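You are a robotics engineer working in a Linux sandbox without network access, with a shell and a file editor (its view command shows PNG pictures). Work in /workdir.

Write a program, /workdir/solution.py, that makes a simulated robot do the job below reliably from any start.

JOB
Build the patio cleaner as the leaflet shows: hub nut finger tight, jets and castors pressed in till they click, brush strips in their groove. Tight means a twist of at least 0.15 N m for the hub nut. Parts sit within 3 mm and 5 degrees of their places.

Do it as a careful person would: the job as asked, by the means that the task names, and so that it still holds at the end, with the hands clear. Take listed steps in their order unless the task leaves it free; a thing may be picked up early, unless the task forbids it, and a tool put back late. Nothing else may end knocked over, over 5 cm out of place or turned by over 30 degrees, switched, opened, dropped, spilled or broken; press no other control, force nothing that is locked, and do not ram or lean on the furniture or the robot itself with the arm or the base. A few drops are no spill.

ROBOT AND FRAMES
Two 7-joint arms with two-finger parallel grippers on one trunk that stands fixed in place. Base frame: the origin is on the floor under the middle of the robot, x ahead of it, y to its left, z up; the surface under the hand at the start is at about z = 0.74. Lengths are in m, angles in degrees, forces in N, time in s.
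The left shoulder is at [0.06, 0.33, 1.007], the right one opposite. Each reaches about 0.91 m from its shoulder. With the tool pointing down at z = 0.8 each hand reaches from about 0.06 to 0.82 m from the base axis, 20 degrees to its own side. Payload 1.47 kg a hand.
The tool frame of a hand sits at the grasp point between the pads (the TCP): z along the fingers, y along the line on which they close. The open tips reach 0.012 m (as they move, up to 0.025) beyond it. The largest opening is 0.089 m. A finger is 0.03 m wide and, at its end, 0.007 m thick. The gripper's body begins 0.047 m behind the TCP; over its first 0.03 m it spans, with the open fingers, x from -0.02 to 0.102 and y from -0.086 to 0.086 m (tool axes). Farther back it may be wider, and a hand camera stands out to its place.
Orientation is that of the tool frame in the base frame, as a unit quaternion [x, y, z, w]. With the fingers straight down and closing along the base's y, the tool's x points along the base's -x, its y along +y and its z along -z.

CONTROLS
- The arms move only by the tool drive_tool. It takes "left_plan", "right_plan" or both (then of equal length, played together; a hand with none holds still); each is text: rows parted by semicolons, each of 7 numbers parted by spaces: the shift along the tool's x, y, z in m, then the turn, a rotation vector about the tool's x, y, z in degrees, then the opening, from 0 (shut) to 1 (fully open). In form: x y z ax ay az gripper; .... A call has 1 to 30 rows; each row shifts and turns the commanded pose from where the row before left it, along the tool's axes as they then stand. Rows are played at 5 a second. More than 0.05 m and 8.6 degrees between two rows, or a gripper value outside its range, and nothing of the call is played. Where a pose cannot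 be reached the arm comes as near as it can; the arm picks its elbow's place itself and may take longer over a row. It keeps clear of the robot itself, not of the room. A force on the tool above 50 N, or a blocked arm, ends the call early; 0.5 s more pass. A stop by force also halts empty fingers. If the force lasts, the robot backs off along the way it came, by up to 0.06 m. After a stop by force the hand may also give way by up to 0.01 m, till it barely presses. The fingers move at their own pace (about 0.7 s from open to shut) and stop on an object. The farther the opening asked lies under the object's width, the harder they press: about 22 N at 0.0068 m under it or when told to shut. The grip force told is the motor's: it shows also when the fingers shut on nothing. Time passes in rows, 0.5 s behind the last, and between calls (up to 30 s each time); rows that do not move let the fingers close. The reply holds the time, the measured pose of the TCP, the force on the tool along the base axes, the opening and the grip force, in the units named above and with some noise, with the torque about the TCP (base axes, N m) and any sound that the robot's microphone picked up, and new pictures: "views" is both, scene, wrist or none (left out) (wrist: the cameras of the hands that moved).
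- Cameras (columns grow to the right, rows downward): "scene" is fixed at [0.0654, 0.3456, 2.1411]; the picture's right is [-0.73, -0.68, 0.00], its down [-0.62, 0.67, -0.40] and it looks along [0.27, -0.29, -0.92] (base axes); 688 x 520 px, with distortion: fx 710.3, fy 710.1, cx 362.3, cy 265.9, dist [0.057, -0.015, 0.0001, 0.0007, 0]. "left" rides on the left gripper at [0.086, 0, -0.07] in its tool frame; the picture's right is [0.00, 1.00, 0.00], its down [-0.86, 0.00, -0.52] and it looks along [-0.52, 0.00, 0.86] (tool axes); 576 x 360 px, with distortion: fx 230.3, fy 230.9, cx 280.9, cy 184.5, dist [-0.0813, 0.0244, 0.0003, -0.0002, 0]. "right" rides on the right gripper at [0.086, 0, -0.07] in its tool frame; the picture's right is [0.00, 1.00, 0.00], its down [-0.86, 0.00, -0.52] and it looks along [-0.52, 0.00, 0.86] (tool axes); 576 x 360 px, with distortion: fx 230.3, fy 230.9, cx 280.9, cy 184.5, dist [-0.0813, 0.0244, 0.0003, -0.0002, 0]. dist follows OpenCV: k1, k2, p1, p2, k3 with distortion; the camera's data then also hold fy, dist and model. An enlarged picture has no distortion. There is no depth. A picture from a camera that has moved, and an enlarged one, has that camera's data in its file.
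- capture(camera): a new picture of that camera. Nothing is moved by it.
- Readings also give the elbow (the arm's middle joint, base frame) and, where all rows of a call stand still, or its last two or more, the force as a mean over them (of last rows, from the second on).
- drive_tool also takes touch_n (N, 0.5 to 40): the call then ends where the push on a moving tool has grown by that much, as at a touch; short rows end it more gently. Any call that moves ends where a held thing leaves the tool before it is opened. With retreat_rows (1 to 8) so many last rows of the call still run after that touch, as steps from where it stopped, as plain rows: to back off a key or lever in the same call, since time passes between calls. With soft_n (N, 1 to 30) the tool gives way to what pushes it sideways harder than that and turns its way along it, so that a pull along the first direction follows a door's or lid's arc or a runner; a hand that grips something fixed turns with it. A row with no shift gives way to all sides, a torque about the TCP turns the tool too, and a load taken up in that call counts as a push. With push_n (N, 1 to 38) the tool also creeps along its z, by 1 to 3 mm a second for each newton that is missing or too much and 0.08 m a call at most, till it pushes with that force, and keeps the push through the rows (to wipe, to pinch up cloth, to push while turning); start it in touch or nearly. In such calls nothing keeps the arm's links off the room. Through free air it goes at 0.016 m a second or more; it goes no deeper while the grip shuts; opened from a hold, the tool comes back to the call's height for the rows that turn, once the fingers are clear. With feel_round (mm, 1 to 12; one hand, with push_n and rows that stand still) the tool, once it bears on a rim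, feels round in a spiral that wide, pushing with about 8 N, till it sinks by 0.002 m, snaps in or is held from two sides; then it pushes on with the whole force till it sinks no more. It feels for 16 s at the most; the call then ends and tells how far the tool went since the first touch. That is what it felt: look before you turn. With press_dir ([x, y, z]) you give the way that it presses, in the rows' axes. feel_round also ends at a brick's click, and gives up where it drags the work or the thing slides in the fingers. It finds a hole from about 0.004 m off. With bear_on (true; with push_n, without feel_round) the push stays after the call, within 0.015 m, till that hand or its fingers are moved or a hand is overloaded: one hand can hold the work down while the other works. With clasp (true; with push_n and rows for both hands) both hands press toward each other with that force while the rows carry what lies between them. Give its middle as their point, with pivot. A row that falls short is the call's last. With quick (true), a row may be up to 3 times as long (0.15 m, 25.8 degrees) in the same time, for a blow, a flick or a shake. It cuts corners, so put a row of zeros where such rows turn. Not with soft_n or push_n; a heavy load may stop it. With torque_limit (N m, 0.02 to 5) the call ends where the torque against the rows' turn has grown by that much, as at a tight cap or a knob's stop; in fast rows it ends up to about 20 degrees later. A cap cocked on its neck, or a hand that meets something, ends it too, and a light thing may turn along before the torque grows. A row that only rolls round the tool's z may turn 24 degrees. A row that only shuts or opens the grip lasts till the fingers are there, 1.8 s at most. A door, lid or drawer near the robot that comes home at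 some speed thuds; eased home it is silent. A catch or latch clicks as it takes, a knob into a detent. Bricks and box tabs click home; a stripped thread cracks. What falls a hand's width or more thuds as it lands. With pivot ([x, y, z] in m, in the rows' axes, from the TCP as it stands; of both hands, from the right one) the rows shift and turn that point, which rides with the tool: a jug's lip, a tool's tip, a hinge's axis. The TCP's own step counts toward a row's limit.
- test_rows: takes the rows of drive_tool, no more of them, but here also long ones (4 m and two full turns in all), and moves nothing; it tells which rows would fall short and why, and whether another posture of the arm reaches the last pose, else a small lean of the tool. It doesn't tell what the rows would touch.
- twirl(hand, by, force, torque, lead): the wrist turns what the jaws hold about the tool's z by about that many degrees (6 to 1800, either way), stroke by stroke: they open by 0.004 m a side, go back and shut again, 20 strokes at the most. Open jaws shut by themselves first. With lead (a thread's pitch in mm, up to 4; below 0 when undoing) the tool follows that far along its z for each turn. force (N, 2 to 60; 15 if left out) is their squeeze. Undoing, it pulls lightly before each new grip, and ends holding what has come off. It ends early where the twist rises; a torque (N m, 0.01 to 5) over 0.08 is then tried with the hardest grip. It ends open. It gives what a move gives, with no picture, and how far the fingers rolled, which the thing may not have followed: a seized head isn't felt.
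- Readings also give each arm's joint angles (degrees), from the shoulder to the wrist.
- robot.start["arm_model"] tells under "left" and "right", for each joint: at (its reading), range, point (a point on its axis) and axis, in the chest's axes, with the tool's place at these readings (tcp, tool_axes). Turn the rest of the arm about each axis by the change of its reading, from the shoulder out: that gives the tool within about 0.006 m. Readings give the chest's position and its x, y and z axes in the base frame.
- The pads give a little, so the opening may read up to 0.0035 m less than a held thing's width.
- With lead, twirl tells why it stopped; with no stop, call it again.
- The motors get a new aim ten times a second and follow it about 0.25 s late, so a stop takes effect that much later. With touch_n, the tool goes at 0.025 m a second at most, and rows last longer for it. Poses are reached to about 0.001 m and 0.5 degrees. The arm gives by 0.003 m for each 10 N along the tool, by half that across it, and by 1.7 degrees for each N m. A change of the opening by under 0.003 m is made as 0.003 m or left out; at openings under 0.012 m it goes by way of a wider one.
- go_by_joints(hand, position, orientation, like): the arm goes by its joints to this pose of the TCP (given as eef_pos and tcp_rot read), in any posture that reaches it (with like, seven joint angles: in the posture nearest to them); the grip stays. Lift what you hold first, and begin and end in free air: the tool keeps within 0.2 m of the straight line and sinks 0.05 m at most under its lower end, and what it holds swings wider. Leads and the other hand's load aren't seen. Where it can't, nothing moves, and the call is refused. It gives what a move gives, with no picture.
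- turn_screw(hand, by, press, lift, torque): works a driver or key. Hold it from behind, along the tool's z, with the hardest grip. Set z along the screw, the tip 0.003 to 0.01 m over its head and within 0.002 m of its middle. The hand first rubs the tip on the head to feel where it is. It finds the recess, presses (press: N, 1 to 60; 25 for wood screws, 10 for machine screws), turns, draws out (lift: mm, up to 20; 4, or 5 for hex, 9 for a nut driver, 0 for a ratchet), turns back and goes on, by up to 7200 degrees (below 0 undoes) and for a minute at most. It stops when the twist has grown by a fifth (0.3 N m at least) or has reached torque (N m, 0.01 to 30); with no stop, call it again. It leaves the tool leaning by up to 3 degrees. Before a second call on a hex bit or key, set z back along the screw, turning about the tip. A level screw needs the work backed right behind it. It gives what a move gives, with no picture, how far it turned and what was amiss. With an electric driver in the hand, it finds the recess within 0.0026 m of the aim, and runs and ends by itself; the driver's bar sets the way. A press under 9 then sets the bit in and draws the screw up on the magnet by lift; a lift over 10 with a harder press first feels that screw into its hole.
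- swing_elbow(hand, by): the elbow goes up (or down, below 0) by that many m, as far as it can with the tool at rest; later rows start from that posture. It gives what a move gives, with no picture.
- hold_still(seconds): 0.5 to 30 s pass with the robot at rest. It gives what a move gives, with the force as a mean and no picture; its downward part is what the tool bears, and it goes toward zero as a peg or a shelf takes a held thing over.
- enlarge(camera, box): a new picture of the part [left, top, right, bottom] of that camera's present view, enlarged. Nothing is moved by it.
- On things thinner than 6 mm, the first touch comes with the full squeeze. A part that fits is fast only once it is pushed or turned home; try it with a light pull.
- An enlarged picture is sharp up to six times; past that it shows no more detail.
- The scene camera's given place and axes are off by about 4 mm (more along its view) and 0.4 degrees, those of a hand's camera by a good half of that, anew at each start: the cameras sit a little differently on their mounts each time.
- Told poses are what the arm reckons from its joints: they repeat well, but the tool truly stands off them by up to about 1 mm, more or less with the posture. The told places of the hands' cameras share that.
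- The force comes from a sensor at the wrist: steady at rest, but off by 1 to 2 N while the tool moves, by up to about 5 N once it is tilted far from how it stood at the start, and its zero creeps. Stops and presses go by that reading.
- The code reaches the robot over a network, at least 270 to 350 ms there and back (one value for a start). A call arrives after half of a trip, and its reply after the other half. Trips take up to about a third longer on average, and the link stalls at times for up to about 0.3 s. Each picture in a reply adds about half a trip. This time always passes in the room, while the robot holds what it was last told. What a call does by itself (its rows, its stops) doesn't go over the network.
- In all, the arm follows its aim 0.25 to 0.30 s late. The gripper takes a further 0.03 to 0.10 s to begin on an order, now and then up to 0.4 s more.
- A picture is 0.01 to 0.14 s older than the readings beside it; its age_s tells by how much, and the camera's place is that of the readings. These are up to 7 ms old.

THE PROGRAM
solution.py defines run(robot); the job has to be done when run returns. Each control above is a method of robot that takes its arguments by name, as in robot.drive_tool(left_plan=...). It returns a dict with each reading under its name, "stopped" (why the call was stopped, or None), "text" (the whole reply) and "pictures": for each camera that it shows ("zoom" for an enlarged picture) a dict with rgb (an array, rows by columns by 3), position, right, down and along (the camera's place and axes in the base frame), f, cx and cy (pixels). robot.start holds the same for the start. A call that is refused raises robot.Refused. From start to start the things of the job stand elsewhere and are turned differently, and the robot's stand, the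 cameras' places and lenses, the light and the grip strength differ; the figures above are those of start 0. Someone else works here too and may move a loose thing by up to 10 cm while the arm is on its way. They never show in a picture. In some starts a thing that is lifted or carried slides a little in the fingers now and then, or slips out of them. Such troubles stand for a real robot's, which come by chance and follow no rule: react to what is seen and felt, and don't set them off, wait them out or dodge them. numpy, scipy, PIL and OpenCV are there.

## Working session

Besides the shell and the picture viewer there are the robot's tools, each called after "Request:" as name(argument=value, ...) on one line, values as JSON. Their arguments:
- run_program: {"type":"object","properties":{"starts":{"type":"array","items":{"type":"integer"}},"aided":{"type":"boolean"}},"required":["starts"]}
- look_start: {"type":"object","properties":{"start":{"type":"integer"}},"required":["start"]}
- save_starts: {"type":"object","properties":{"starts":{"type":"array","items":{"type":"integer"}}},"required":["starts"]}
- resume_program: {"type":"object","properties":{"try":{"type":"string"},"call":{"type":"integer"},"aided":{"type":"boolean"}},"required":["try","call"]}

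Start 0 reads:
t: 0.0
left_eef_pos: [0.4594, 0.0572, 1.0205]
left_tcp_rot: [-0.001, 1.0, 0.0, 0.0]
left_ft_force: [0.0, 0.0, 0.0]
left_torque: [0.0, 0.0, 0.0]
left_grip_width: 0.0888
left_gripper_force: 0.1
left_joint angles: [28.0, 1.1, 6.4, 106.9, -0.1, 72.0, -145.5]
left_elbow: [0.108, 0.298, 1.299]
right_eef_pos: [0.3854, -0.256, 1.0527]
right_tcp_rot: [-0.002, 1.0, 0.0, 0.002]
right_ft_force: [0.0, 0.0, 0.0]
right_torque: [0.0, 0.0, 0.0]
right_grip_width: 0.0888
right_gripper_force: 0.0
right_joint angles: [73.4, -43.6, -42.4, 128.0, -27.8, 87.4, -138.9]
right_elbow: [0.0439, -0.507, 1.246]
chest position: [-0.0001, 0.0, 1.0071]
chest axes: [[1.0, 0.0004, 0.0], [-0.0004, 1.0, 0.0], [0.0, 0.0, 1.0]]
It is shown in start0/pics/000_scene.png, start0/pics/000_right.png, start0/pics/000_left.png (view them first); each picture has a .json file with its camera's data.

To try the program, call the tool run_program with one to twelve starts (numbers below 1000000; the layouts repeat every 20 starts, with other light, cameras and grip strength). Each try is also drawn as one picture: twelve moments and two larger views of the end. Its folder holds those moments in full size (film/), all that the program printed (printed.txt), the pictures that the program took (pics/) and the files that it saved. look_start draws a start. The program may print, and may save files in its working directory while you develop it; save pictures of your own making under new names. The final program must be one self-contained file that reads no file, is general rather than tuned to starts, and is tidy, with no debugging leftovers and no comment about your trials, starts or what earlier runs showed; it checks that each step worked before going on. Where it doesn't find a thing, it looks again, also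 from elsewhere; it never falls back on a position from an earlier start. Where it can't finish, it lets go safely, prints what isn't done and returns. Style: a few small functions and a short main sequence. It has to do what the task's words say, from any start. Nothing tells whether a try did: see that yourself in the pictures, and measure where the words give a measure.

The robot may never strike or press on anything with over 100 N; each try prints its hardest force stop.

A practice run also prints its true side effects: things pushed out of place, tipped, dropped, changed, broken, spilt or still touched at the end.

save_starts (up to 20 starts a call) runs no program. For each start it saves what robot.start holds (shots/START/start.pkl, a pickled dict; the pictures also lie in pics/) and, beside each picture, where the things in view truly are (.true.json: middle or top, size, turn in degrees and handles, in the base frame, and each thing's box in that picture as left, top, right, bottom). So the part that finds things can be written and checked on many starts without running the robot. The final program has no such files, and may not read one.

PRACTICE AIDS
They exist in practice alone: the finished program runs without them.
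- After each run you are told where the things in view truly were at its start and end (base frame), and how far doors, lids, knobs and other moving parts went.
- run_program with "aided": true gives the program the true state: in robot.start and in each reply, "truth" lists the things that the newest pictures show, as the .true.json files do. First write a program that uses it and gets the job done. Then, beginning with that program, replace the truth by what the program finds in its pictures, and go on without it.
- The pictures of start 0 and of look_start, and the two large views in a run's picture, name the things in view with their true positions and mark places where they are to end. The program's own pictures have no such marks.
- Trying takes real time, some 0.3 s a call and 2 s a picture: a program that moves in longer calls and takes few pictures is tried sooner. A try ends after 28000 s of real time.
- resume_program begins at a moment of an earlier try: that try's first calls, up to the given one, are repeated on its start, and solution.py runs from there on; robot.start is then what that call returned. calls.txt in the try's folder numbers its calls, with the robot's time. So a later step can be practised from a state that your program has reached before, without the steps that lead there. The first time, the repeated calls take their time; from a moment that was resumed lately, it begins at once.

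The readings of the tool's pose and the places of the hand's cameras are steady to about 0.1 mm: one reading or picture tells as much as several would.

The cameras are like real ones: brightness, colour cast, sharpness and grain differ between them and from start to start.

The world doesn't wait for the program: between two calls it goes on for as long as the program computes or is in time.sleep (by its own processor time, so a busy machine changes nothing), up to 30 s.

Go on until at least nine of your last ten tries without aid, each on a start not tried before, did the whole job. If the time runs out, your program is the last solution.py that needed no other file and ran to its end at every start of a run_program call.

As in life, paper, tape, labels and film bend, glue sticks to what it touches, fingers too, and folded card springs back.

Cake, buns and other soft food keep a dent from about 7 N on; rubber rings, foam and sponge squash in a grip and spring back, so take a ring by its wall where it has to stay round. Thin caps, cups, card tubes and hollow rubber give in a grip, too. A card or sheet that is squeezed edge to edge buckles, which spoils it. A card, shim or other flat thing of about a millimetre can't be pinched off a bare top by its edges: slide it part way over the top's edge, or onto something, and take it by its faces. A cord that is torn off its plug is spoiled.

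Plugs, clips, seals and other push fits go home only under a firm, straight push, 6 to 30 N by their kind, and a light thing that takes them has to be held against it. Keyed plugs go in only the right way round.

```bash
cd /workdir; ls -laR . | head -100; nproc; free -g; python3 -c "import sys; print(sys.version)"; pip list 2>/dev/null
```

```text
.:
total 16
drwxr-xr-x  4 agent agent 4096 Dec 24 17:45 .
drwxr-xr-x 22 root  root  4096 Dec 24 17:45 ..
drwxr-xr-x  2 agent agent 4096 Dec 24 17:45 pics
drwxr-xr-x  3 agent agent 4096 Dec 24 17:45 start0

./pics:
total 8
drwxr-xr-x 2 agent agent 4096 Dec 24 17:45 .
drwxr-xr-x 4 agent agent 4096 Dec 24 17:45 ..

./start0:
total 12
drwxr-xr-x 3 agent agent 4096 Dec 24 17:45 .
drwxr-xr-x 4 agent agent 4096 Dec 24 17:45 ..
drwxr-xr-x 2 agent agent 4096 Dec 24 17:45 pics

./start0/pics:
total 1100
drwxr-xr-x 2 agent agent   4096 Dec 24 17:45 .
drwxr-xr-x 3 agent agent   4096 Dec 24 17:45 ..
-rw-r--r-- 1 agent agent    274 Jan  1  1970 000_left.json
-rw-r--r-- 1 agent agent 342981 Jan  1  1970 000_left.png
-rw-r--r-- 1 agent agent    275 Jan  1  1970 000_right.json
-rw-r--r-- 1 agent agent 297329 Jan  1  1970 000_right.png
-rw-r--r-- 1 agent agent    275 Jan  1  1970 000_scene.json
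-rw-r--r-- 1 agent agent 461564 Jan  1  1970 000_scene.png
2
               total        used        free      shared  buff/cache   available
Mem:               3           0           3           0           0           3
Swap:              0           0           0
3.13.15 (main, Aug  5 2026, 12:25:43) [GCC 15.3.0]
```

View /workdir/start0/pics/000_scene.png

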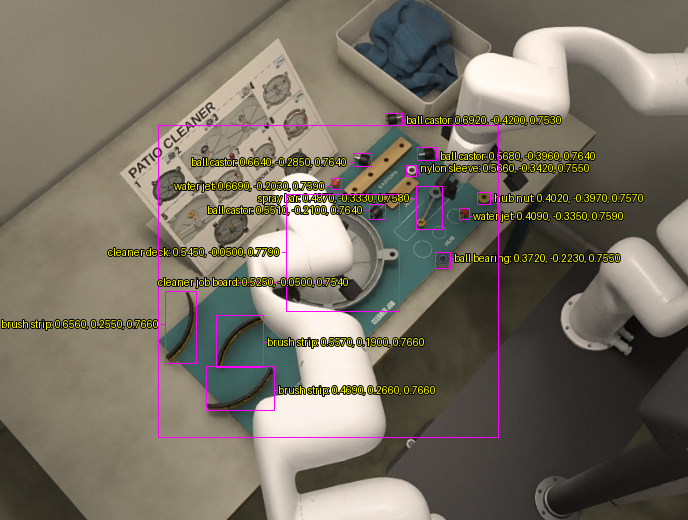

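View /workdir/start0/pics/000_right.png

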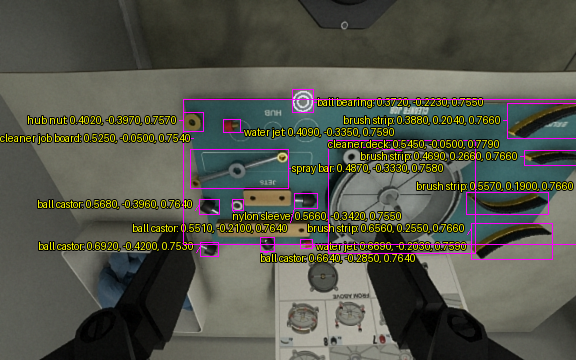

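View /workdir/start0/pics/000_left.png

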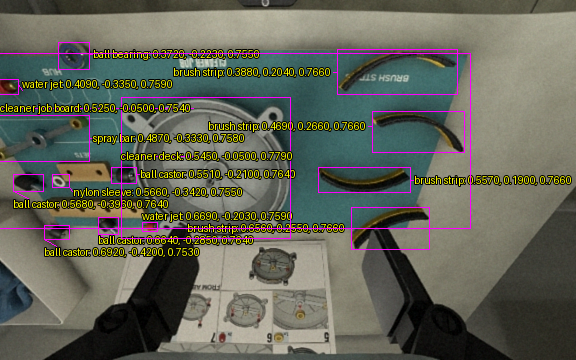

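Request:
save_starts(starts=[0,1,2,3,4,5,6,7,8,9,10,11,12,13,14,15,16,17,18,19])

```text
shots/0: start.pkl, pics/000_scene.true.json, pics/000_right.true.json, pics/000_left.true.json
shots/1: start.pkl, pics/000_scene.true.json, pics/000_right.true.json, pics/000_left.true.json
shots/2: start.pkl, pics/000_scene.true.json, pics/000_right.true.json, pics/000_left.true.json
shots/3: start.pkl, pics/000_scene.true.json, pics/000_right.true.json, pics/000_left.true.json
shots/4: start.pkl, pics/000_scene.true.json, pics/000_right.true.json, pics/000_left.true.json
shots/5: start.pkl, pics/000_scene.true.json, pics/000_right.true.json, pics/000_left.true.json
shots/6: start.pkl, pics/000_scene.true.json, pics/000_right.true.json, pics/000_left.true.json
shots/7: start.pkl, pics/000_scene.true.json, pics/000_right.true.json, pics/000_left.true.json
shots/8: start.pkl, pics/000_scene.true.json, pics/000_right.true.json, pics/000_left.true.json
shots/9: start.pkl, pics/000_scene.true.json, pics/000_right.true.json, pics/000_left.true.json
shots/10: start.pkl, pics/000_scene.true.json, pics/000_right.true.json, pics/000_left.true.json
shots/11: start.pkl, pics/000_scene.true.json, pics/000_right.true.json, pics/000_left.true.json
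shots/12: start.pkl, pics/000_scene.true.json, pics/000_right.true.json, pics/000_left.true.json
shots/13: start.pkl, pics/000_scene.true.json, pics/000_right.true.json, pics/000_left.true.json
shots/14: start.pkl, pics/000_scene.true.json, pics/000_right.true.json, pics/000_left.true.json
shots/15: start.pkl, pics/000_scene.true.json, pics/000_right.true.json, pics/000_left.true.json
shots/16: start.pkl, pics/000_scene.true.json, pics/000_right.true.json, pics/000_left.true.json
shots/17: start.pkl, pics/000_scene.true.json, pics/000_right.true.json, pics/000_left.true.json
shots/18: start.pkl, pics/000_scene.true.json, pics/000_right.true.json, pics/000_left.true.json
shots/19: start.pkl, pics/000_scene.true.json, pics/000_right.true.json, pics/000_left.true.json
```

```bash
cd /workdir; cat start0/pics/*.json; python3 -c "
import numpy, scipy, PIL, cv2
print(numpy.__version__, scipy.__version__, PIL.__version__, cv2.__version__)"; python3 -c "import matplotlib; print(matplotlib.__version__)"; python3 -c "help('modules')" 2>/dev/null | tail -80; which gcc g++
```

```text
{"position": [0.3733, 0.0579, 1.0909], "right": [-0.0007, 1.0, 0.0003], "down": [0.8565, 0.0005, 0.5163], "along": [0.5163, 0.0006, -0.8565], "f": 230.3, "cx": 280.9, "cy": 184.5, "fy": 230.9, "dist": [-0.0813, 0.0244, 0.0003, -0.0002, 0], "model": "radial", "age_s": 0.025}{"position": [0.2996, -0.2567, 1.1221], "right": [-0.0032, 1.0, -0.0004], "down": [0.8552, 0.003, 0.5183], "along": [0.5183, 0.0012, -0.8553], "f": 230.3, "cx": 280.9, "cy": 184.5, "fy": 230.9, "dist": [-0.0813, 0.0244, 0.0003, -0.0002, 0], "model": "radial", "age_s": 0.025}{"position": [0.0654, 0.3456, 2.1411], "right": [-0.7347, -0.6784, 0.0], "down": [-0.6213, 0.6729, -0.4014], "along": [0.2723, -0.2949, -0.9159], "f": 710.3, "cx":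 362.3, "cy": 265.9, "fy": 710.1, "dist": [0.057, -0.015, 0.0001, 0.0007, 0], "model": "radial", "age_s": 0.037}2.3.5 1.16.1 12.3.0 4.12.0
__future__          _string             fileinput           resource
__hello__           _strptime           fnmatch             rlcompleter
__phello__          _struct             fractions           robot_link
_abc                _suggestions        fsspec              runpy
_aix_support        _symtable           ftplib              sched
_android_support    _sysconfig          functools           scipy
_apple_support      _sysconfigdata__linux_x86_64-linux-gnu gc                  secrets
_ast                _testbuffer         genericpath         select
_asyncio            _testcapi           getopt              selectors
_bisect             _testclinic         getpass             shelve
_blake2             _testclinic_limited gettext             shlex
_bz2                _testexternalinspection glfw                shutil
_codecs             _testimportmultiple glob                signal
_codecs_cn          _testinternalcapi   graphlib            site
_codecs_hk          _testlimitedcapi    grp                 smtplib
_codecs_iso2022     _testmultiphase     gzip                socket
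_codecs_jp          _testsinglephase    hashlib             socketserver
_codecs_kr          _thread             heapq               sqlite3
_codecs_tw          _threading_local    hmac                sre_compile
_collections        _tokenize           html                sre_constants
_collections_abc    _tracemalloc        http                sre_parse
_colorize           _typing             idlelib             ssl
_compat_pickle      _uuid               imaplib             stat
_compression        _warnings           importlib           statistics
_contextvars        _weakref            importlib_resources string
_csv                _weakrefset         inspect             stringprep
_ctypes             _xxtestfuzz         io                  struct
_ctypes_test        _zoneinfo           ipaddress           subprocess
_curses             abc                 itertools           symtable
_curses_panel       absl                json                sys
_datetime           antigravity         keyword             sysconfig
_dbm                argparse            linecache           syslog
_decimal            array               locale              tabnanny
_elementtree        ast                 logging             tarfile
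_functools          asyncio             lzma                tempfile
_gdbm               atexit              mailbox             termios
_hashlib            base64              marshal             test
_heapq              bdb                 math                textwrap
_imp                binascii            mimetypes           this
_interpchannels     bisect              mmap                threading
_interpqueues       builtins            modulefinder        time
_interpreters       bz2                 mujoco              timeit
_io                 cProfile            multiprocessing     tkinter
_ios_support        calendar            netrc               token
_json               cmath               ntpath              tokenize
_locale             cmd                 nturl2path          tomllib
_lsprof             code                numbers             trace
_lzma               codecs              numpy               traceback
_markupbase         codeop              opcode              tracemalloc
_md5                collections         operator            tty
_multibytecodec     colorsys            optparse            turtle
_multiprocessing    compileall          os                  turtledemo
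_opcode             concurrent          pathlib             types
_opcode_metadata    configparser        pdb                 typing
_operator           contextlib          pickle              typing_extensions
_osx_support        contextvars         pickletools         unicodedata
_pickle             copy                pkgutil             unittest
_posixshmem         copyreg             platform            urllib
_posixsubprocess    csv                 plistlib            uuid
_py_abc             ctypes              poplib              venv
_pydatetime         curses              posix               warnings
_pydecimal          cv2                 posixpath           wave
_pyio               dataclasses         pprint              weakref
_pylong             datetime            profile             webbrowser
_pyrepl             dbm                 pstats              wsgiref
_queue              decimal             pty                 xml
_random             difflib             pwd                 xmlrpc
_sha1               dis                 py_compile          xxlimited
_sha2               doctest             pyclbr              xxlimited_35
_sha3               email               pydoc               xxsubtype
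_signal             encodings           pydoc_data          zipapp
_sitebuiltins       ensurepip           pyexpat             zipfile
_socket             enum                queue               zipimport
_sqlite3            errno               quopri              zipp
_sre                etils               random              zlib
_ssl                faulthandler        re                  zoneinfo

Enter any module name to get more help.  Or, type "modules spam" to search
for modules whose name or summary contain the string "spam".
Traceback (most recent call last):
  File "<string>", line 1, in <module>
    import matplotlib; print(matplotlib.__version__)
    ^^^^^^^^^^^^^^^^^
ModuleNotFoundError: No module named 'matplotlib'
which: no gcc in (/usr/local/sbin:/usr/local/bin:/usr/sbin:/usr/bin:/sbin:/bin)
which: no g++ in (/usr/local/sbin:/usr/local/bin:/usr/sbin:/usr/bin:/sbin:/bin)
```

```bash
cd /workdir; ls shots/0 shots/0/pics; cat shots/0/pics/000_scene.true.json; echo; python3 -c "
import pickle, numpy as np
s=pickle.load(open('shots/0/start.pkl','rb'))
for k,v in s.items():
    if k=='pictures':
        for c,p in v.items():
            print(c,{a:(b.shape if a=='rgb' else b) for a,b in p.items()})
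    else: print(k,':',v)
"
```

```text
shots/0:
pics
start.pkl

shots/0/pics:
000_left.json
000_left.png
000_left.true.json
000_right.json
000_right.png
000_right.true.json
000_scene.json
000_scene.png
000_scene.true.json
{"time_s": 0.0, "things": [{"name": "ball bearing", "centre": [0.372, -0.223, 0.755], "size": [0.032, 0.032, 0.01], "yaw": -14.0, "tilt": 0, "foot_top_z": [0.75, 0.76], "box": [435, 252, 450, 268]}, {"name": "nylon sleeve", "centre": [0.566, -0.342, 0.755], "size": [0.022, 0.021, 0.01], "yaw": -17.0, "tilt": 0, "foot_top_z": [0.75, 0.76], "box": [406, 165, 416, 176]}, {"name": "spray bar", "centre": [0.487, -0.333, 0.758], "size": [0.184, 0.029, 0.016], "yaw": 108.0, "tilt": 0, "foot_top_z": [0.75, 0.766], "box": [416, 186, 442, 229]}, {"name": "brush strip", "centre": [0.388, 0.204, 0.766], "size": [0.145, 0.031, 0.031], "yaw": 104.0, "tilt": 0, "foot_top_z": [0.75, 0.781]}, {"name": "brush strip", "centre": [0.469, 0.266, 0.766], "size": [0.145, 0.031, 0.031], "yaw": 75.0, "tilt": 0, "foot_top_z": [0.75, 0.781], "box": [206, 366, 274, 410]}, {"name": "brush strip", "centre": [0.557, 0.19, 0.766], "size": [0.145, 0.031, 0.031], "yaw": -90.0, "tilt": 0, "foot_top_z": [0.75, 0.781], "box": [216, 315, 263, 367]}, {"name": "brush strip", "centre": [0.656, 0.255, 0.766], "size": [0.145, 0.031, 0.031], "yaw": 122.0, "tilt": 0, "foot_top_z": [0.75, 0.781], "box": [165, 291, 196, 363]}, {"name": "hub nut", "centre": [0.402, -0.397, 0.757], "size": [0.028, 0.027, 0.013], "yaw": 25.0, "tilt": 0, "foot_top_z": [0.75, 0.763], "box": [477, 192, 490, 204]}, {"name": "water jet", "centre": [0.669, -0.203, 0.759], "size": [0.018, 0.018, 0.023], "yaw": 21.0, "tilt": 93, "foot_top_z": [0.748, 0.77], "box": [331, 178, 341, 189]}, {"name": "water jet", "centre": [0.409,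 -0.335, 0.759], "size": [0.018, 0.018, 0.023], "yaw": -157.0, "tilt": 93, "foot_top_z": [0.748, 0.77], "box": [459, 208, 469, 219]}, {"name": "ball castor", "centre": [0.551, -0.21, 0.764], "size": [0.026, 0.026, 0.042], "yaw": 177.0, "tilt": 90, "foot_top_z": [0.749, 0.778], "box": [369, 204, 385, 219]}, {"name": "ball castor", "centre": [0.664, -0.285, 0.764], "size": [0.026, 0.026, 0.042], "yaw": -65.0, "tilt": 90, "foot_top_z": [0.747, 0.78], "box": [353, 153, 371, 166]}, {"name": "ball castor", "centre": [0.568, -0.396, 0.764], "size": [0.026, 0.026, 0.042], "yaw": -39.0, "tilt": 90, "foot_top_z": [0.749, 0.778], "box": [417, 147, 436, 160]}, {"name": "ball castor", "centre": [0.692, -0.42, 0.753], "size": [0.026, 0.026, 0.042], "yaw": -32.0, "tilt": 90, "foot_top_z": [0.737, 0.768], "box": [385, 113, 402, 125]}, {"name": "cleaner deck", "centre": [0.545, -0.05, 0.779], "size": [0.237, 0.237, 0.058], "yaw": -90.0, "tilt": 0, "foot_top_z": [0.75, 0.808], "box": [286, 194, 399, 311]}, {"name": "cleaner job board", "centre": [0.525, -0.05, 0.754], "size": [0.72, 0.31, 0.028], "yaw": -90.0, "tilt": 0, "foot_top_z": [0.74, 0.767], "box": [158, 125, 498, 437]}]}
stopped : None
text : t: 0.0
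left_eef_pos: [0.4594, 0.0572, 1.0205]
left_tcp_rot: [-0.001, 1.0, 0.0, 0.0]
left_ft_force: [0.0, 0.0, 0.0]
left_torque: [0.0, 0.0, 0.0]
left_grip_width: 0.0888
left_gripper_force: 0.1
left_joint angles: [28.0, 1.1, 6.4, 106.9, -0.1, 72.0, -145.5]
left_elbow: [0.108, 0.298, 1.299]
right_eef_pos: [0.3854, -0.256, 1.0527]
right_tcp_rot: [-0.002, 1.0, 0.0, 0.002]
right_ft_force: [0.0, 0.0, 0.0]
right_torque: [0.0, 0.0, 0.0]
right_grip_width: 0.0888
right_gripper_force: 0.0
right_joint angles: [73.4, -43.6, -42.4, 128.0, -27.8, 87.4, -138.9]
right_elbow: [0.0439, -0.507, 1.246]
chest position: [-0.0001, 0.0, 1.0071]
chest axes: [[1.0, 0.0004, 0.0], [-0.0004, 1.0, 0.0], [0.0, 0.0, 1.0]]
t : 0.0
left_eef_pos : [0.4594, 0.0572, 1.0205]
left_tcp_rot : [-0.001, 1.0, 0.0, 0.0]
left_ft_force : [0.0, 0.0, 0.0]
left_torque : [0.0, 0.0, 0.0]
left_grip_width : 0.0888
left_gripper_force : 0.1
left_joint angles : [28.0, 1.1, 6.4, 106.9, -0.1, 72.0, -145.5]
left_elbow : [0.108, 0.298, 1.299]
right_eef_pos : [0.3854, -0.256, 1.0527]
right_tcp_rot : [-0.002, 1.0, 0.0, 0.002]
right_ft_force : [0.0, 0.0, 0.0]
right_torque : [0.0, 0.0, 0.0]
right_grip_width : 0.0888
right_gripper_force : 0.0
right_joint angles : [73.4, -43.6, -42.4, 128.0, -27.8, 87.4, -138.9]
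right_elbow : [0.0439, -0.507, 1.246]
chest position : [-0.0001, 0.0, 1.0071]
chest axes : [[1.0, 0.0004, 0.0], [-0.0004, 1.0, 0.0], [0.0, 0.0, 1.0]]
scene {'position': array([0.0654, 0.3456, 2.1411]), 'right': array([-0.7347, -0.6784,  0.    ]), 'down': array([-0.6213,  0.6729, -0.4014]), 'along': array([ 0.2723, -0.2949, -0.9159]), 'f': 710.3, 'cx': 362.3, 'cy': 265.9, 'fy': 710.1, 'dist': array([ 0.057 , -0.015 ,  0.0001,  0.0007,  0.    ]), 'model': 'radial', 'age_s': 0.037, 'rgb': (520, 688, 3)}
right {'position': array([ 0.2996, -0.2567,  1.1221]), 'right': array([-3.2e-03,  1.0e+00, -4.0e-04]), 'down': array([0.8552, 0.003 , 0.5183]), 'along': array([ 0.5183,  0.0012, -0.8553]), 'f': 230.3, 'cx': 280.9, 'cy': 184.5, 'fy': 230.9, 'dist': array([-0.0813,  0.0244,  0.0003, -0.0002,  0.    ]), 'model': 'radial', 'age_s': 0.025, 'rgb': (360, 576, 3)}
left {'position': array([0.3733, 0.0579, 1.0909]), 'right': array([-7.e-04,  1.e+00,  3.e-04]), 'down': array([8.565e-01, 5.000e-04, 5.163e-01]), 'along': array([ 5.163e-01,  6.000e-04, -8.565e-01]), 'f': 230.3, 'cx': 280.9, 'cy': 184.5, 'fy': 230.9, 'dist': array([-0.0813,  0.0244,  0.0003, -0.0002,  0.    ]), 'model': 'radial', 'age_s': 0.025, 'rgb': (360, 576, 3)}
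arm_model : {'left': {'at': [28.03, 1.06, 6.37, 106.89, -0.12, 72.04, -145.52], 'range': [[-175.0, 175.0], [-116.0, 118.0], [-175.0, 175.0], [-3.0, 181.0], [-175.0, 175.0], [-95.0, 178.0], [-175.0, 175.0]], 'point': [[0.06, 0.33, 0.0], [0.06, 0.33, 0.0], [0.0648, 0.3275, 0.2929], [0.1081, 0.2978, 0.292], [0.3966, 0.1002, 0.2602], [0.3966, 0.1002, 0.2602], [0.4593, 0.0572, 0.1632]], 'axis': [[0.0, 0.0, -1.0], [0.4699, 0.8827, 0.0], [-0.0163, 0.0087, -0.9998], [0.5649, 0.8252, -0.0021], [-0.7847, 0.5379, 0.308], [0.5654, 0.8248, 0.0], [-0.0003, 0.0002, 1.0]], 'slides': [False, False, False, False, False, False, False], 'tcp': [0.4594, 0.0572, 0.0134], 'tool_axes': [[-1.0, -0.0008, -0.0003], [-0.0008, 1.0, -0.0002], [0.0003, -0.0002, -1.0]]}, 'right': {'at': [73.4, -43.57, -42.38, 127.96, -27.84, 87.38, -138.91], 'range': [[-175.0, 175.0], [-116.0, 118.0], [-175.0, 175.0], [-3.0, 181.0], [-175.0, 175.0], [-95.0, 178.0], [-175.0, 175.0]], 'point': [[0.06, -0.33, 0.0], [0.06, -0.33, 0.0], [0.0023, -0.5235, 0.2123], [0.0442, -0.5067, 0.239], [0.3275, -0.3061, 0.2924], [0.3275, -0.3061, 0.2924], [0.3849, -0.2561, 0.1955]], 'axis': [[0.0, 0.0, 1.0], [-0.9583, 0.2857, 0.0], [-0.1969, -0.6605, 0.7246], [-0.5684, 0.6791, 0.4645], [0.751, 0.6589, -0.0442], [-0.6596, 0.7516, -0.0024], [0.0027, -0.0008, -1.0]], 'slides': [False, False, False, False, False, False, False], 'tcp': [0.3853, -0.2562, 0.0457], 'tool_axes': [[-1.0, -0.0032, -0.0026], [-0.0032, 1.0, -0.0008], [0.0027, -0.0008, -1.0]]}}
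```

View /workdir/shots/0/pics/000_scene.png

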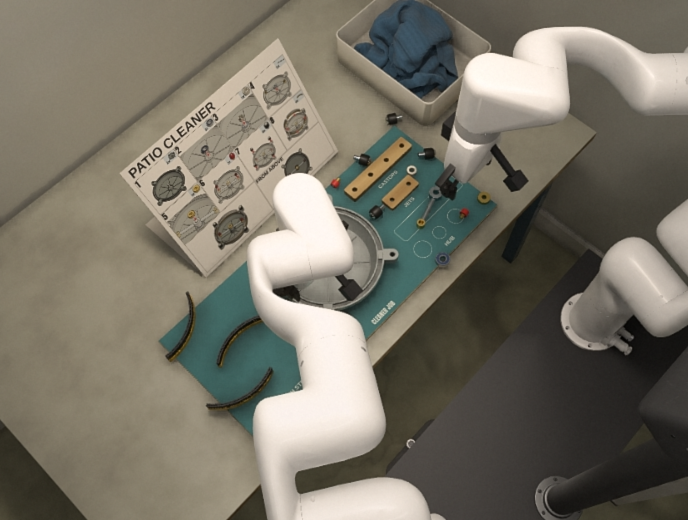

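```bash
cd /workdir; python3 -c "
from PIL import Image
for k in range(2):
    im=Image.new('RGB',(688*3,520*3))
    for i in range(9):
        a=Image.open(f'shots/{k*9+i+1}/pics/000_scene.png')
        im.paste(a,((i%3)*688,(i//3)*520))
    im.save(f'pics/m{k}.png')
"
python3 - <<'E'
import json,glob,pickle
for s in range(20):
    th={}
    for c in ['scene','left','right']:
        d=json.load(open(f'/workdir/shots/{s}/pics/000_{c}.true.json'))
        for t in d['things']:
            th[(t['name'],tuple(t['centre']))]=t
    st=pickle.load(open(f'/workdir/shots/{s}/start.pkl','rb'))
    print('== start',s,st['left_eef_pos'],st['right_eef_pos'],st['chest position'],st['pictures']['scene']['position'])
    if s<4:
      for t in th.values(): print('  ',t['name'],t['centre'],t['size'],t['yaw'],t['tilt'],t['foot_top_z'])
    else:
      for t in th.values():
        if 'cleaner' in t['name'] or 'bar' in t['name']: print('  ',t['name'],t['centre'],t['size'],t['yaw'],t['tilt'],t['foot_top_z'])
E
```

```text
== start 0 [0.4594, 0.0572, 1.0205] [0.3854, -0.256, 1.0527] [-0.0001, 0.0, 1.0071] [0.0654 0.3456 2.1411]
   ball bearing [0.372, -0.223, 0.755] [0.032, 0.032, 0.01] -14.0 0 [0.75, 0.76]
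   nylon sleeve [0.566, -0.342, 0.755] [0.022, 0.021, 0.01] -17.0 0 [0.75, 0.76]
   spray bar [0.487, -0.333, 0.758] [0.184, 0.029, 0.016] 108.0 0 [0.75, 0.766]
   brush strip [0.388, 0.204, 0.766] [0.145, 0.031, 0.031] 104.0 0 [0.75, 0.781]
   brush strip [0.469, 0.266, 0.766] [0.145, 0.031, 0.031] 75.0 0 [0.75, 0.781]
   brush strip [0.557, 0.19, 0.766] [0.145, 0.031, 0.031] -90.0 0 [0.75, 0.781]
   brush strip [0.656, 0.255, 0.766] [0.145, 0.031, 0.031] 122.0 0 [0.75, 0.781]
   hub nut [0.402, -0.397, 0.757] [0.028, 0.027, 0.013] 25.0 0 [0.75, 0.763]
   water jet [0.669, -0.203, 0.759] [0.018, 0.018, 0.023] 21.0 93 [0.748, 0.77]
   water jet [0.409, -0.335, 0.759] [0.018, 0.018, 0.023] -157.0 93 [0.748, 0.77]
   ball castor [0.551, -0.21, 0.764] [0.026, 0.026, 0.042] 177.0 90 [0.749, 0.778]
   ball castor [0.664, -0.285, 0.764] [0.026, 0.026, 0.042] -65.0 90 [0.747, 0.78]
   ball castor [0.568, -0.396, 0.764] [0.026, 0.026, 0.042] -39.0 90 [0.749, 0.778]
   ball castor [0.692, -0.42, 0.753] [0.026, 0.026, 0.042] -32.0 90 [0.737, 0.768]
   cleaner deck [0.545, -0.05, 0.779] [0.237, 0.237, 0.058] -90.0 0 [0.75, 0.808]
   cleaner job board [0.525, -0.05, 0.754] [0.72, 0.31, 0.028] -90.0 0 [0.74, 0.767]
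== start 1 [0.4232, 0.1888, 1.0279] [0.4333, -0.1616, 1.0688] [0.0001, -0.0001, 1.007] [0.0834 0.0952 1.7919]
   ball bearing [0.265, -0.143, 0.753] [0.032, 0.032, 0.01] -127.0 39 [0.735, 0.771]
   nylon sleeve [0.425, -0.312, 0.755] [0.022, 0.021, 0.01] -25.0 0 [0.75, 0.76]
   spray bar [0.377, -0.25, 0.758] [0.184, 0.029, 0.016] -90.0 0 [0.75, 0.766]
   brush strip [0.314, 0.272, 0.766] [0.145, 0.031, 0.031] 104.0 0 [0.75, 0.781]
   brush strip [0.391, 0.25, 0.766] [0.145, 0.031, 0.031] 87.0 0 [0.75, 0.781]
   brush strip [0.455, 0.258, 0.766] [0.145, 0.031, 0.031] -81.0 0 [0.75, 0.781]
   brush strip [0.555, 0.252, 0.766] [0.145, 0.031, 0.031] 53.0 0 [0.75, 0.781]
   hub nut [0.323, -0.339, 0.757] [0.028, 0.027, 0.013] 49.0 0 [0.75, 0.763]
   water jet [0.597, 0.075, 0.749] [0.018, 0.018, 0.023] 71.0 93 [0.739, 0.759]
   water jet [0.485, -0.282, 0.759] [0.018, 0.018, 0.023] 168.0 93 [0.747, 0.772]
   ball castor [0.6, -0.18, 0.753] [0.026, 0.026, 0.042] -64.0 90 [0.737, 0.768]
   ball castor [0.523, -0.217, 0.774] [0.026, 0.026, 0.042] -90.0 0 [0.752, 0.795]
   ball castor [0.57, -0.243, 0.764] [0.026, 0.026, 0.042] 10.0 90 [0.746, 0.781]
   ball castor [0.561, -0.314, 0.764] [0.026, 0.026, 0.042] -48.0 90 [0.75, 0.777]
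   cleaner deck [0.445, 0.0, 0.779] [0.237, 0.237, 0.058] -90.0 0 [0.75, 0.808]
   cleaner job board [0.425, 0.0, 0.754] [0.72, 0.31, 0.028] -90.0 0 [0.74, 0.767]
== start 2 [0.5116, 0.0897, 1.043] [0.4324, -0.3375, 1.0233] [-0.0001, -0.0002, 1.0071] [ 0.1448 -0.1128  1.8002]
   ball bearing [0.266, -0.238, 0.754] [0.032, 0.032, 0.01] 106.0 41 [0.736, 0.771]
   nylon sleeve [0.32, -0.27, 0.755] [0.022, 0.021, 0.01] -90.0 0 [0.75, 0.76]
   spray bar [0.382, -0.319, 0.758] [0.184, 0.029, 0.016] 80.0 0 [0.75, 0.766]
   brush strip [0.323, 0.228, 0.766] [0.145, 0.031, 0.031] -85.0 0 [0.75, 0.781]
   brush strip [0.395, 0.19, 0.766] [0.145, 0.031, 0.031] -90.0 0 [0.75, 0.781]
   brush strip [0.467, 0.226, 0.766] [0.145, 0.031, 0.031] 93.0 0 [0.75, 0.781]
   brush strip [0.552, 0.247, 0.766] [0.145, 0.031, 0.031] -71.0 0 [0.75, 0.781]
   hub nut [0.292, -0.384, 0.757] [0.028, 0.027, 0.013] -113.0 0 [0.75, 0.763]
   water jet [0.447, -0.255, 0.764] [0.018, 0.018, 0.023] -90.0 0 [0.752, 0.776]
   water jet [0.563, -0.309, 0.759] [0.018, 0.018, 0.023] -155.0 93 [0.748, 0.77]
   ball castor [0.604, -0.224, 0.753] [0.026, 0.026, 0.042] -62.0 90 [0.737, 0.768]
   ball castor [0.479, -0.217, 0.764] [0.026, 0.026, 0.042] -123.0 90 [0.747, 0.78]
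   ball castor [0.45, -0.403, 0.764] [0.026, 0.026, 0.042] 86.0 90 [0.75, 0.777]
   ball castor [0.509, -0.41, 0.763] [0.026, 0.026, 0.042] 158.0 90 [0.748, 0.779]
   cleaner deck [0.445, -0.05, 0.779] [0.237, 0.237, 0.058] -90.0 0 [0.75, 0.808]
   cleaner job board [0.425, -0.05, 0.754] [0.72, 0.31, 0.028] -90.0 0 [0.74, 0.767]
== start 3 [0.3795, 0.0946, 1.0939] [0.3634, -0.1456, 1.1079] [0.0, 0.0001, 1.007] [ 0.1487 -0.5647  1.5684]
   ball bearing [0.423, -0.171, 0.755] [0.032, 0.032, 0.01] -124.0 0 [0.75, 0.76]
   nylon sleeve [0.447, -0.084, 0.755] [0.022, 0.021, 0.01] -97.0 0 [0.75, 0.76]
   spray bar [0.527, -0.25, 0.758] [0.184, 0.029, 0.016] -90.0 0 [0.75, 0.766]
   brush strip [0.461, 0.261, 0.766] [0.145, 0.031, 0.031] 77.0 0 [0.75, 0.781]
   brush strip [0.545, 0.24, 0.766] [0.145, 0.031, 0.031] -90.0 0 [0.75, 0.781]
   brush strip [0.621, 0.265, 0.766] [0.145, 0.031, 0.031] 93.0 0 [0.75, 0.781]
   brush strip [0.695, 0.269, 0.766] [0.145, 0.031, 0.031] -99.0 0 [0.75, 0.781]
   hub nut [0.459, -0.356, 0.757] [0.028, 0.027, 0.013] -10.0 0 [0.75, 0.763]
   water jet [0.597, -0.205, 0.764] [0.018, 0.018, 0.023] -90.0 0 [0.752, 0.776]
   water jet [0.678, -0.358, 0.759] [0.018, 0.018, 0.023] 16.0 93 [0.748, 0.77]
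   ball castor [0.722, -0.165, 0.763] [0.026, 0.026, 0.042] 51.0 91 [0.748, 0.779]
   ball castor [0.632, -0.145, 0.764] [0.026, 0.026, 0.042] 1.0 90 [0.75, 0.777]
   ball castor [0.57, -0.252, 0.765] [0.026, 0.026, 0.042] 165.0 102 [0.748, 0.782]
   ball castor [0.595, -0.344, 0.764] [0.026, 0.026, 0.042] 34.0 90 [0.747, 0.78]
   cleaner deck [0.595, 0.0, 0.779] [0.237, 0.237, 0.058] -90.0 0 [0.75, 0.808]
   cleaner job board [0.575, 0.0, 0.754] [0.72, 0.31, 0.028] -90.0 0 [0.74, 0.767]
== start 4 [0.4064, 0.2217, 1.052] [0.3679, -0.1356, 1.0911] [-0.0001, 0.0002, 1.007] [0.1849 0.4572 2.0732]
   spray bar [0.383, -0.242, 0.758] [0.184, 0.029, 0.016] 168.0 0 [0.75, 0.766]
   cleaner deck [0.495, 0.1, 0.779] [0.237, 0.237, 0.058] -90.0 0 [0.75, 0.808]
   cleaner job board [0.475, 0.1, 0.754] [0.72, 0.31, 0.028] -90.0 0 [0.74, 0.767]
== start 5 [0.3781, 0.1023, 1.0746] [0.435, -0.3095, 1.0195] [-0.0, -0.0001, 1.0071] [0.3796 0.0857 1.8278]
   spray bar [0.527, -0.3, 0.758] [0.184, 0.029, 0.016] -90.0 0 [0.75, 0.766]
   cleaner deck [0.595, -0.05, 0.779] [0.237, 0.237, 0.058] -90.0 0 [0.75, 0.808]
   cleaner job board [0.575, -0.05, 0.754] [0.72, 0.31, 0.028] -90.0 0 [0.74, 0.767]
== start 6 [0.4147, 0.2065, 1.0379] [0.3727, -0.1203, 1.0888] [-0.0, -0.0002, 1.0071] [0.2178 0.3135 1.7786]
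   spray bar [0.427, -0.25, 0.758] [0.184, 0.029, 0.016] -90.0 0 [0.75, 0.766]
   cleaner deck [0.495, 0.0, 0.779] [0.237, 0.237, 0.058] -90.0 0 [0.75, 0.808]
   cleaner job board [0.475, 0.0, 0.754] [0.72, 0.31, 0.028] -90.0 0 [0.74, 0.767]
== start 7 [0.454, 0.2147, 1.0023] [0.4183, -0.1978, 1.0802] [0.0001, -0.0001, 1.007] [0.1092 0.8749 1.2123]
   spray bar [0.477, -0.2, 0.758] [0.184, 0.029, 0.016] -90.0 0 [0.75, 0.766]
   cleaner deck [0.545, 0.05, 0.779] [0.237, 0.237, 0.058] -90.0 0 [0.75, 0.808]
   cleaner job board [0.525, 0.05, 0.754] [0.72, 0.31, 0.028] -90.0 0 [0.74, 0.767]
== start 8 [0.4501, 0.1074, 1.0523] [0.4491, -0.3156, 1.0394] [-0.0, 0.0001, 1.0068] [ 0.2018 -0.1165  1.8394]
   spray bar [0.427, -0.35, 0.758] [0.184, 0.029, 0.016] -90.0 0 [0.75, 0.766]
   cleaner deck [0.495, -0.1, 0.779] [0.237, 0.237, 0.058] -90.0 0 [0.75, 0.808]
   cleaner job board [0.475, -0.1, 0.754] [0.72, 0.31, 0.028] -90.0 0 [0.74, 0.767]
== start 9 [0.3827, 0.2607, 1.0626] [0.4529, -0.0973, 1.0235] [-0.0001, -0.0001, 1.0071] [0.3782 0.8263 1.4129]
   spray bar [0.427, -0.15, 0.758] [0.184, 0.029, 0.016] -90.0 0 [0.75, 0.766]
   cleaner deck [0.495, 0.1, 0.779] [0.237, 0.237, 0.058] -90.0 0 [0.75, 0.808]
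   cleaner job board [0.475, 0.1, 0.754] [0.72, 0.31, 0.028] -90.0 0 [0.74, 0.767]
== start 10 [0.4261, 0.1801, 1.038] [0.4053, -0.2242, 1.0296] [-0.0001, -0.0001, 1.007] [0.2491 0.1917 1.8088]
   spray bar [0.388, -0.349, 0.758] [0.184, 0.029, 0.016] 177.0 0 [0.75, 0.766]
   cleaner deck [0.495, 0.0, 0.779] [0.237, 0.237, 0.058] -90.0 0 [0.75, 0.808]
   cleaner job board [0.475, 0.0, 0.754] [0.72, 0.31, 0.028] -90.0 0 [0.74, 0.767]
== start 11 [0.4333, 0.1623, 1.045] [0.4318, -0.167, 1.0509] [0.0, -0.0, 1.0069] [ 0.2317 -0.0883  1.8403]
   spray bar [0.477, -0.25, 0.758] [0.184, 0.029, 0.016] -90.0 0 [0.75, 0.766]
   cleaner deck [0.545, 0.0, 0.779] [0.237, 0.237, 0.058] -90.0 0 [0.75, 0.808]
   cleaner job board [0.525, 0.0, 0.754] [0.72, 0.31, 0.028] -90.0 0 [0.74, 0.767]
== start 12 [0.4989, 0.0959, 1.0436] [0.4631, -0.3789, 1.0035] [-0.0, -0.0001, 1.0069] [-0.0278 -0.0225  1.7883]
   spray bar [0.289, -0.396, 0.758] [0.184, 0.029, 0.016] 83.0 0 [0.75, 0.766]
   cleaner deck [0.445, -0.05, 0.779] [0.237, 0.237, 0.058] -90.0 0 [0.75, 0.808]
   cleaner job board [0.425, -0.05, 0.754] [0.72, 0.31, 0.028] -90.0 0 [0.74, 0.767]
== start 13 [0.4521, 0.1009, 1.0164] [0.4054, -0.2214, 1.0751] [0.0, 0.0, 1.0071] [-0.0921 -0.3638  1.5892]
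   spray bar [0.427, -0.25, 0.758] [0.184, 0.029, 0.016] -90.0 0 [0.75, 0.766]
   cleaner deck [0.495, 0.0, 0.779] [0.237, 0.237, 0.058] -90.0 0 [0.75, 0.808]
   cleaner job board [0.475, 0.0, 0.754] [0.72, 0.31, 0.028] -90.0 0 [0.74, 0.767]
== start 14 [0.4426, 0.1351, 1.0147] [0.4351, -0.1574, 1.0231] [-0.0, -0.0, 1.0069] [0.2712 0.2851 1.8551]
   spray bar [0.427, -0.2, 0.758] [0.184, 0.029, 0.016] -90.0 0 [0.75, 0.766]
   cleaner deck [0.495, 0.05, 0.779] [0.237, 0.237, 0.058] -90.0 0 [0.75, 0.808]
   cleaner job board [0.475, 0.05, 0.754] [0.72, 0.31, 0.028] -90.0 0 [0.74, 0.767]
== start 15 [0.3849, 0.072, 1.0954] [0.4456, -0.3474, 1.0272] [0.0001, 0.0, 1.0071] [0.0696 0.1748 2.1512]
   spray bar [0.377, -0.35, 0.758] [0.184, 0.029, 0.016] -90.0 0 [0.75, 0.766]
   cleaner deck [0.445, -0.1, 0.779] [0.237, 0.237, 0.058] -90.0 0 [0.75, 0.808]
   cleaner job board [0.425, -0.1, 0.754] [0.72, 0.31, 0.028] -90.0 0 [0.74, 0.767]
== start 16 [0.4344, 0.1603, 1.0446] [0.4317, -0.1667, 1.0734] [-0.0002, -0.0001, 1.007] [0.3323 0.1894 1.8632]
   spray bar [0.466, -0.29, 0.758] [0.184, 0.029, 0.016] -107.0 0 [0.75, 0.766]
   cleaner deck [0.545, 0.05, 0.779] [0.237, 0.237, 0.058] -90.0 0 [0.75, 0.808]
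   cleaner job board [0.525, 0.05, 0.754] [0.72, 0.31, 0.028] -90.0 0 [0.74, 0.767]
== start 17 [0.4231, 0.1874, 1.0789] [0.4181, -0.1971, 1.0894] [-0.0001, 0.0001, 1.0069] [0.1285 0.3747 2.1463]
   spray bar [0.483, -0.25, 0.758] [0.184, 0.029, 0.016] 100.0 0 [0.75, 0.766]
   cleaner deck [0.545, 0.05, 0.779] [0.237, 0.237, 0.058] -90.0 0 [0.75, 0.808]
   cleaner job board [0.525, 0.05, 0.754] [0.72, 0.31, 0.028] -90.0 0 [0.74, 0.767]
== start 18 [0.4626, 0.0117, 1.0578] [0.4456, -0.4423, 1.038] [0.0, -0.0001, 1.007] [ 0.2184 -0.0849  1.7962]
   spray bar [0.427, -0.35, 0.758] [0.184, 0.029, 0.016] -90.0 0 [0.75, 0.766]
   cleaner deck [0.495, -0.1, 0.779] [0.237, 0.237, 0.058] -90.0 0 [0.75, 0.808]
   cleaner job board [0.475, -0.1, 0.754] [0.72, 0.31, 0.028] -90.0 0 [0.74, 0.767]
== start 19 [0.3735, 0.1173, 1.0767] [0.3602, -0.1544, 1.0893] [0.0, 0.0, 1.0069] [0.0302 0.3038 2.0935]
   spray bar [0.427, -0.25, 0.758] [0.184, 0.029, 0.016] -90.0 0 [0.75, 0.766]
   cleaner deck [0.495, 0.0, 0.779] [0.237, 0.237, 0.058] -90.0 0 [0.75, 0.808]
   cleaner job board [0.475, 0.0, 0.754] [0.72, 0.31, 0.028] -90.0 0 [0.74, 0.767]
```

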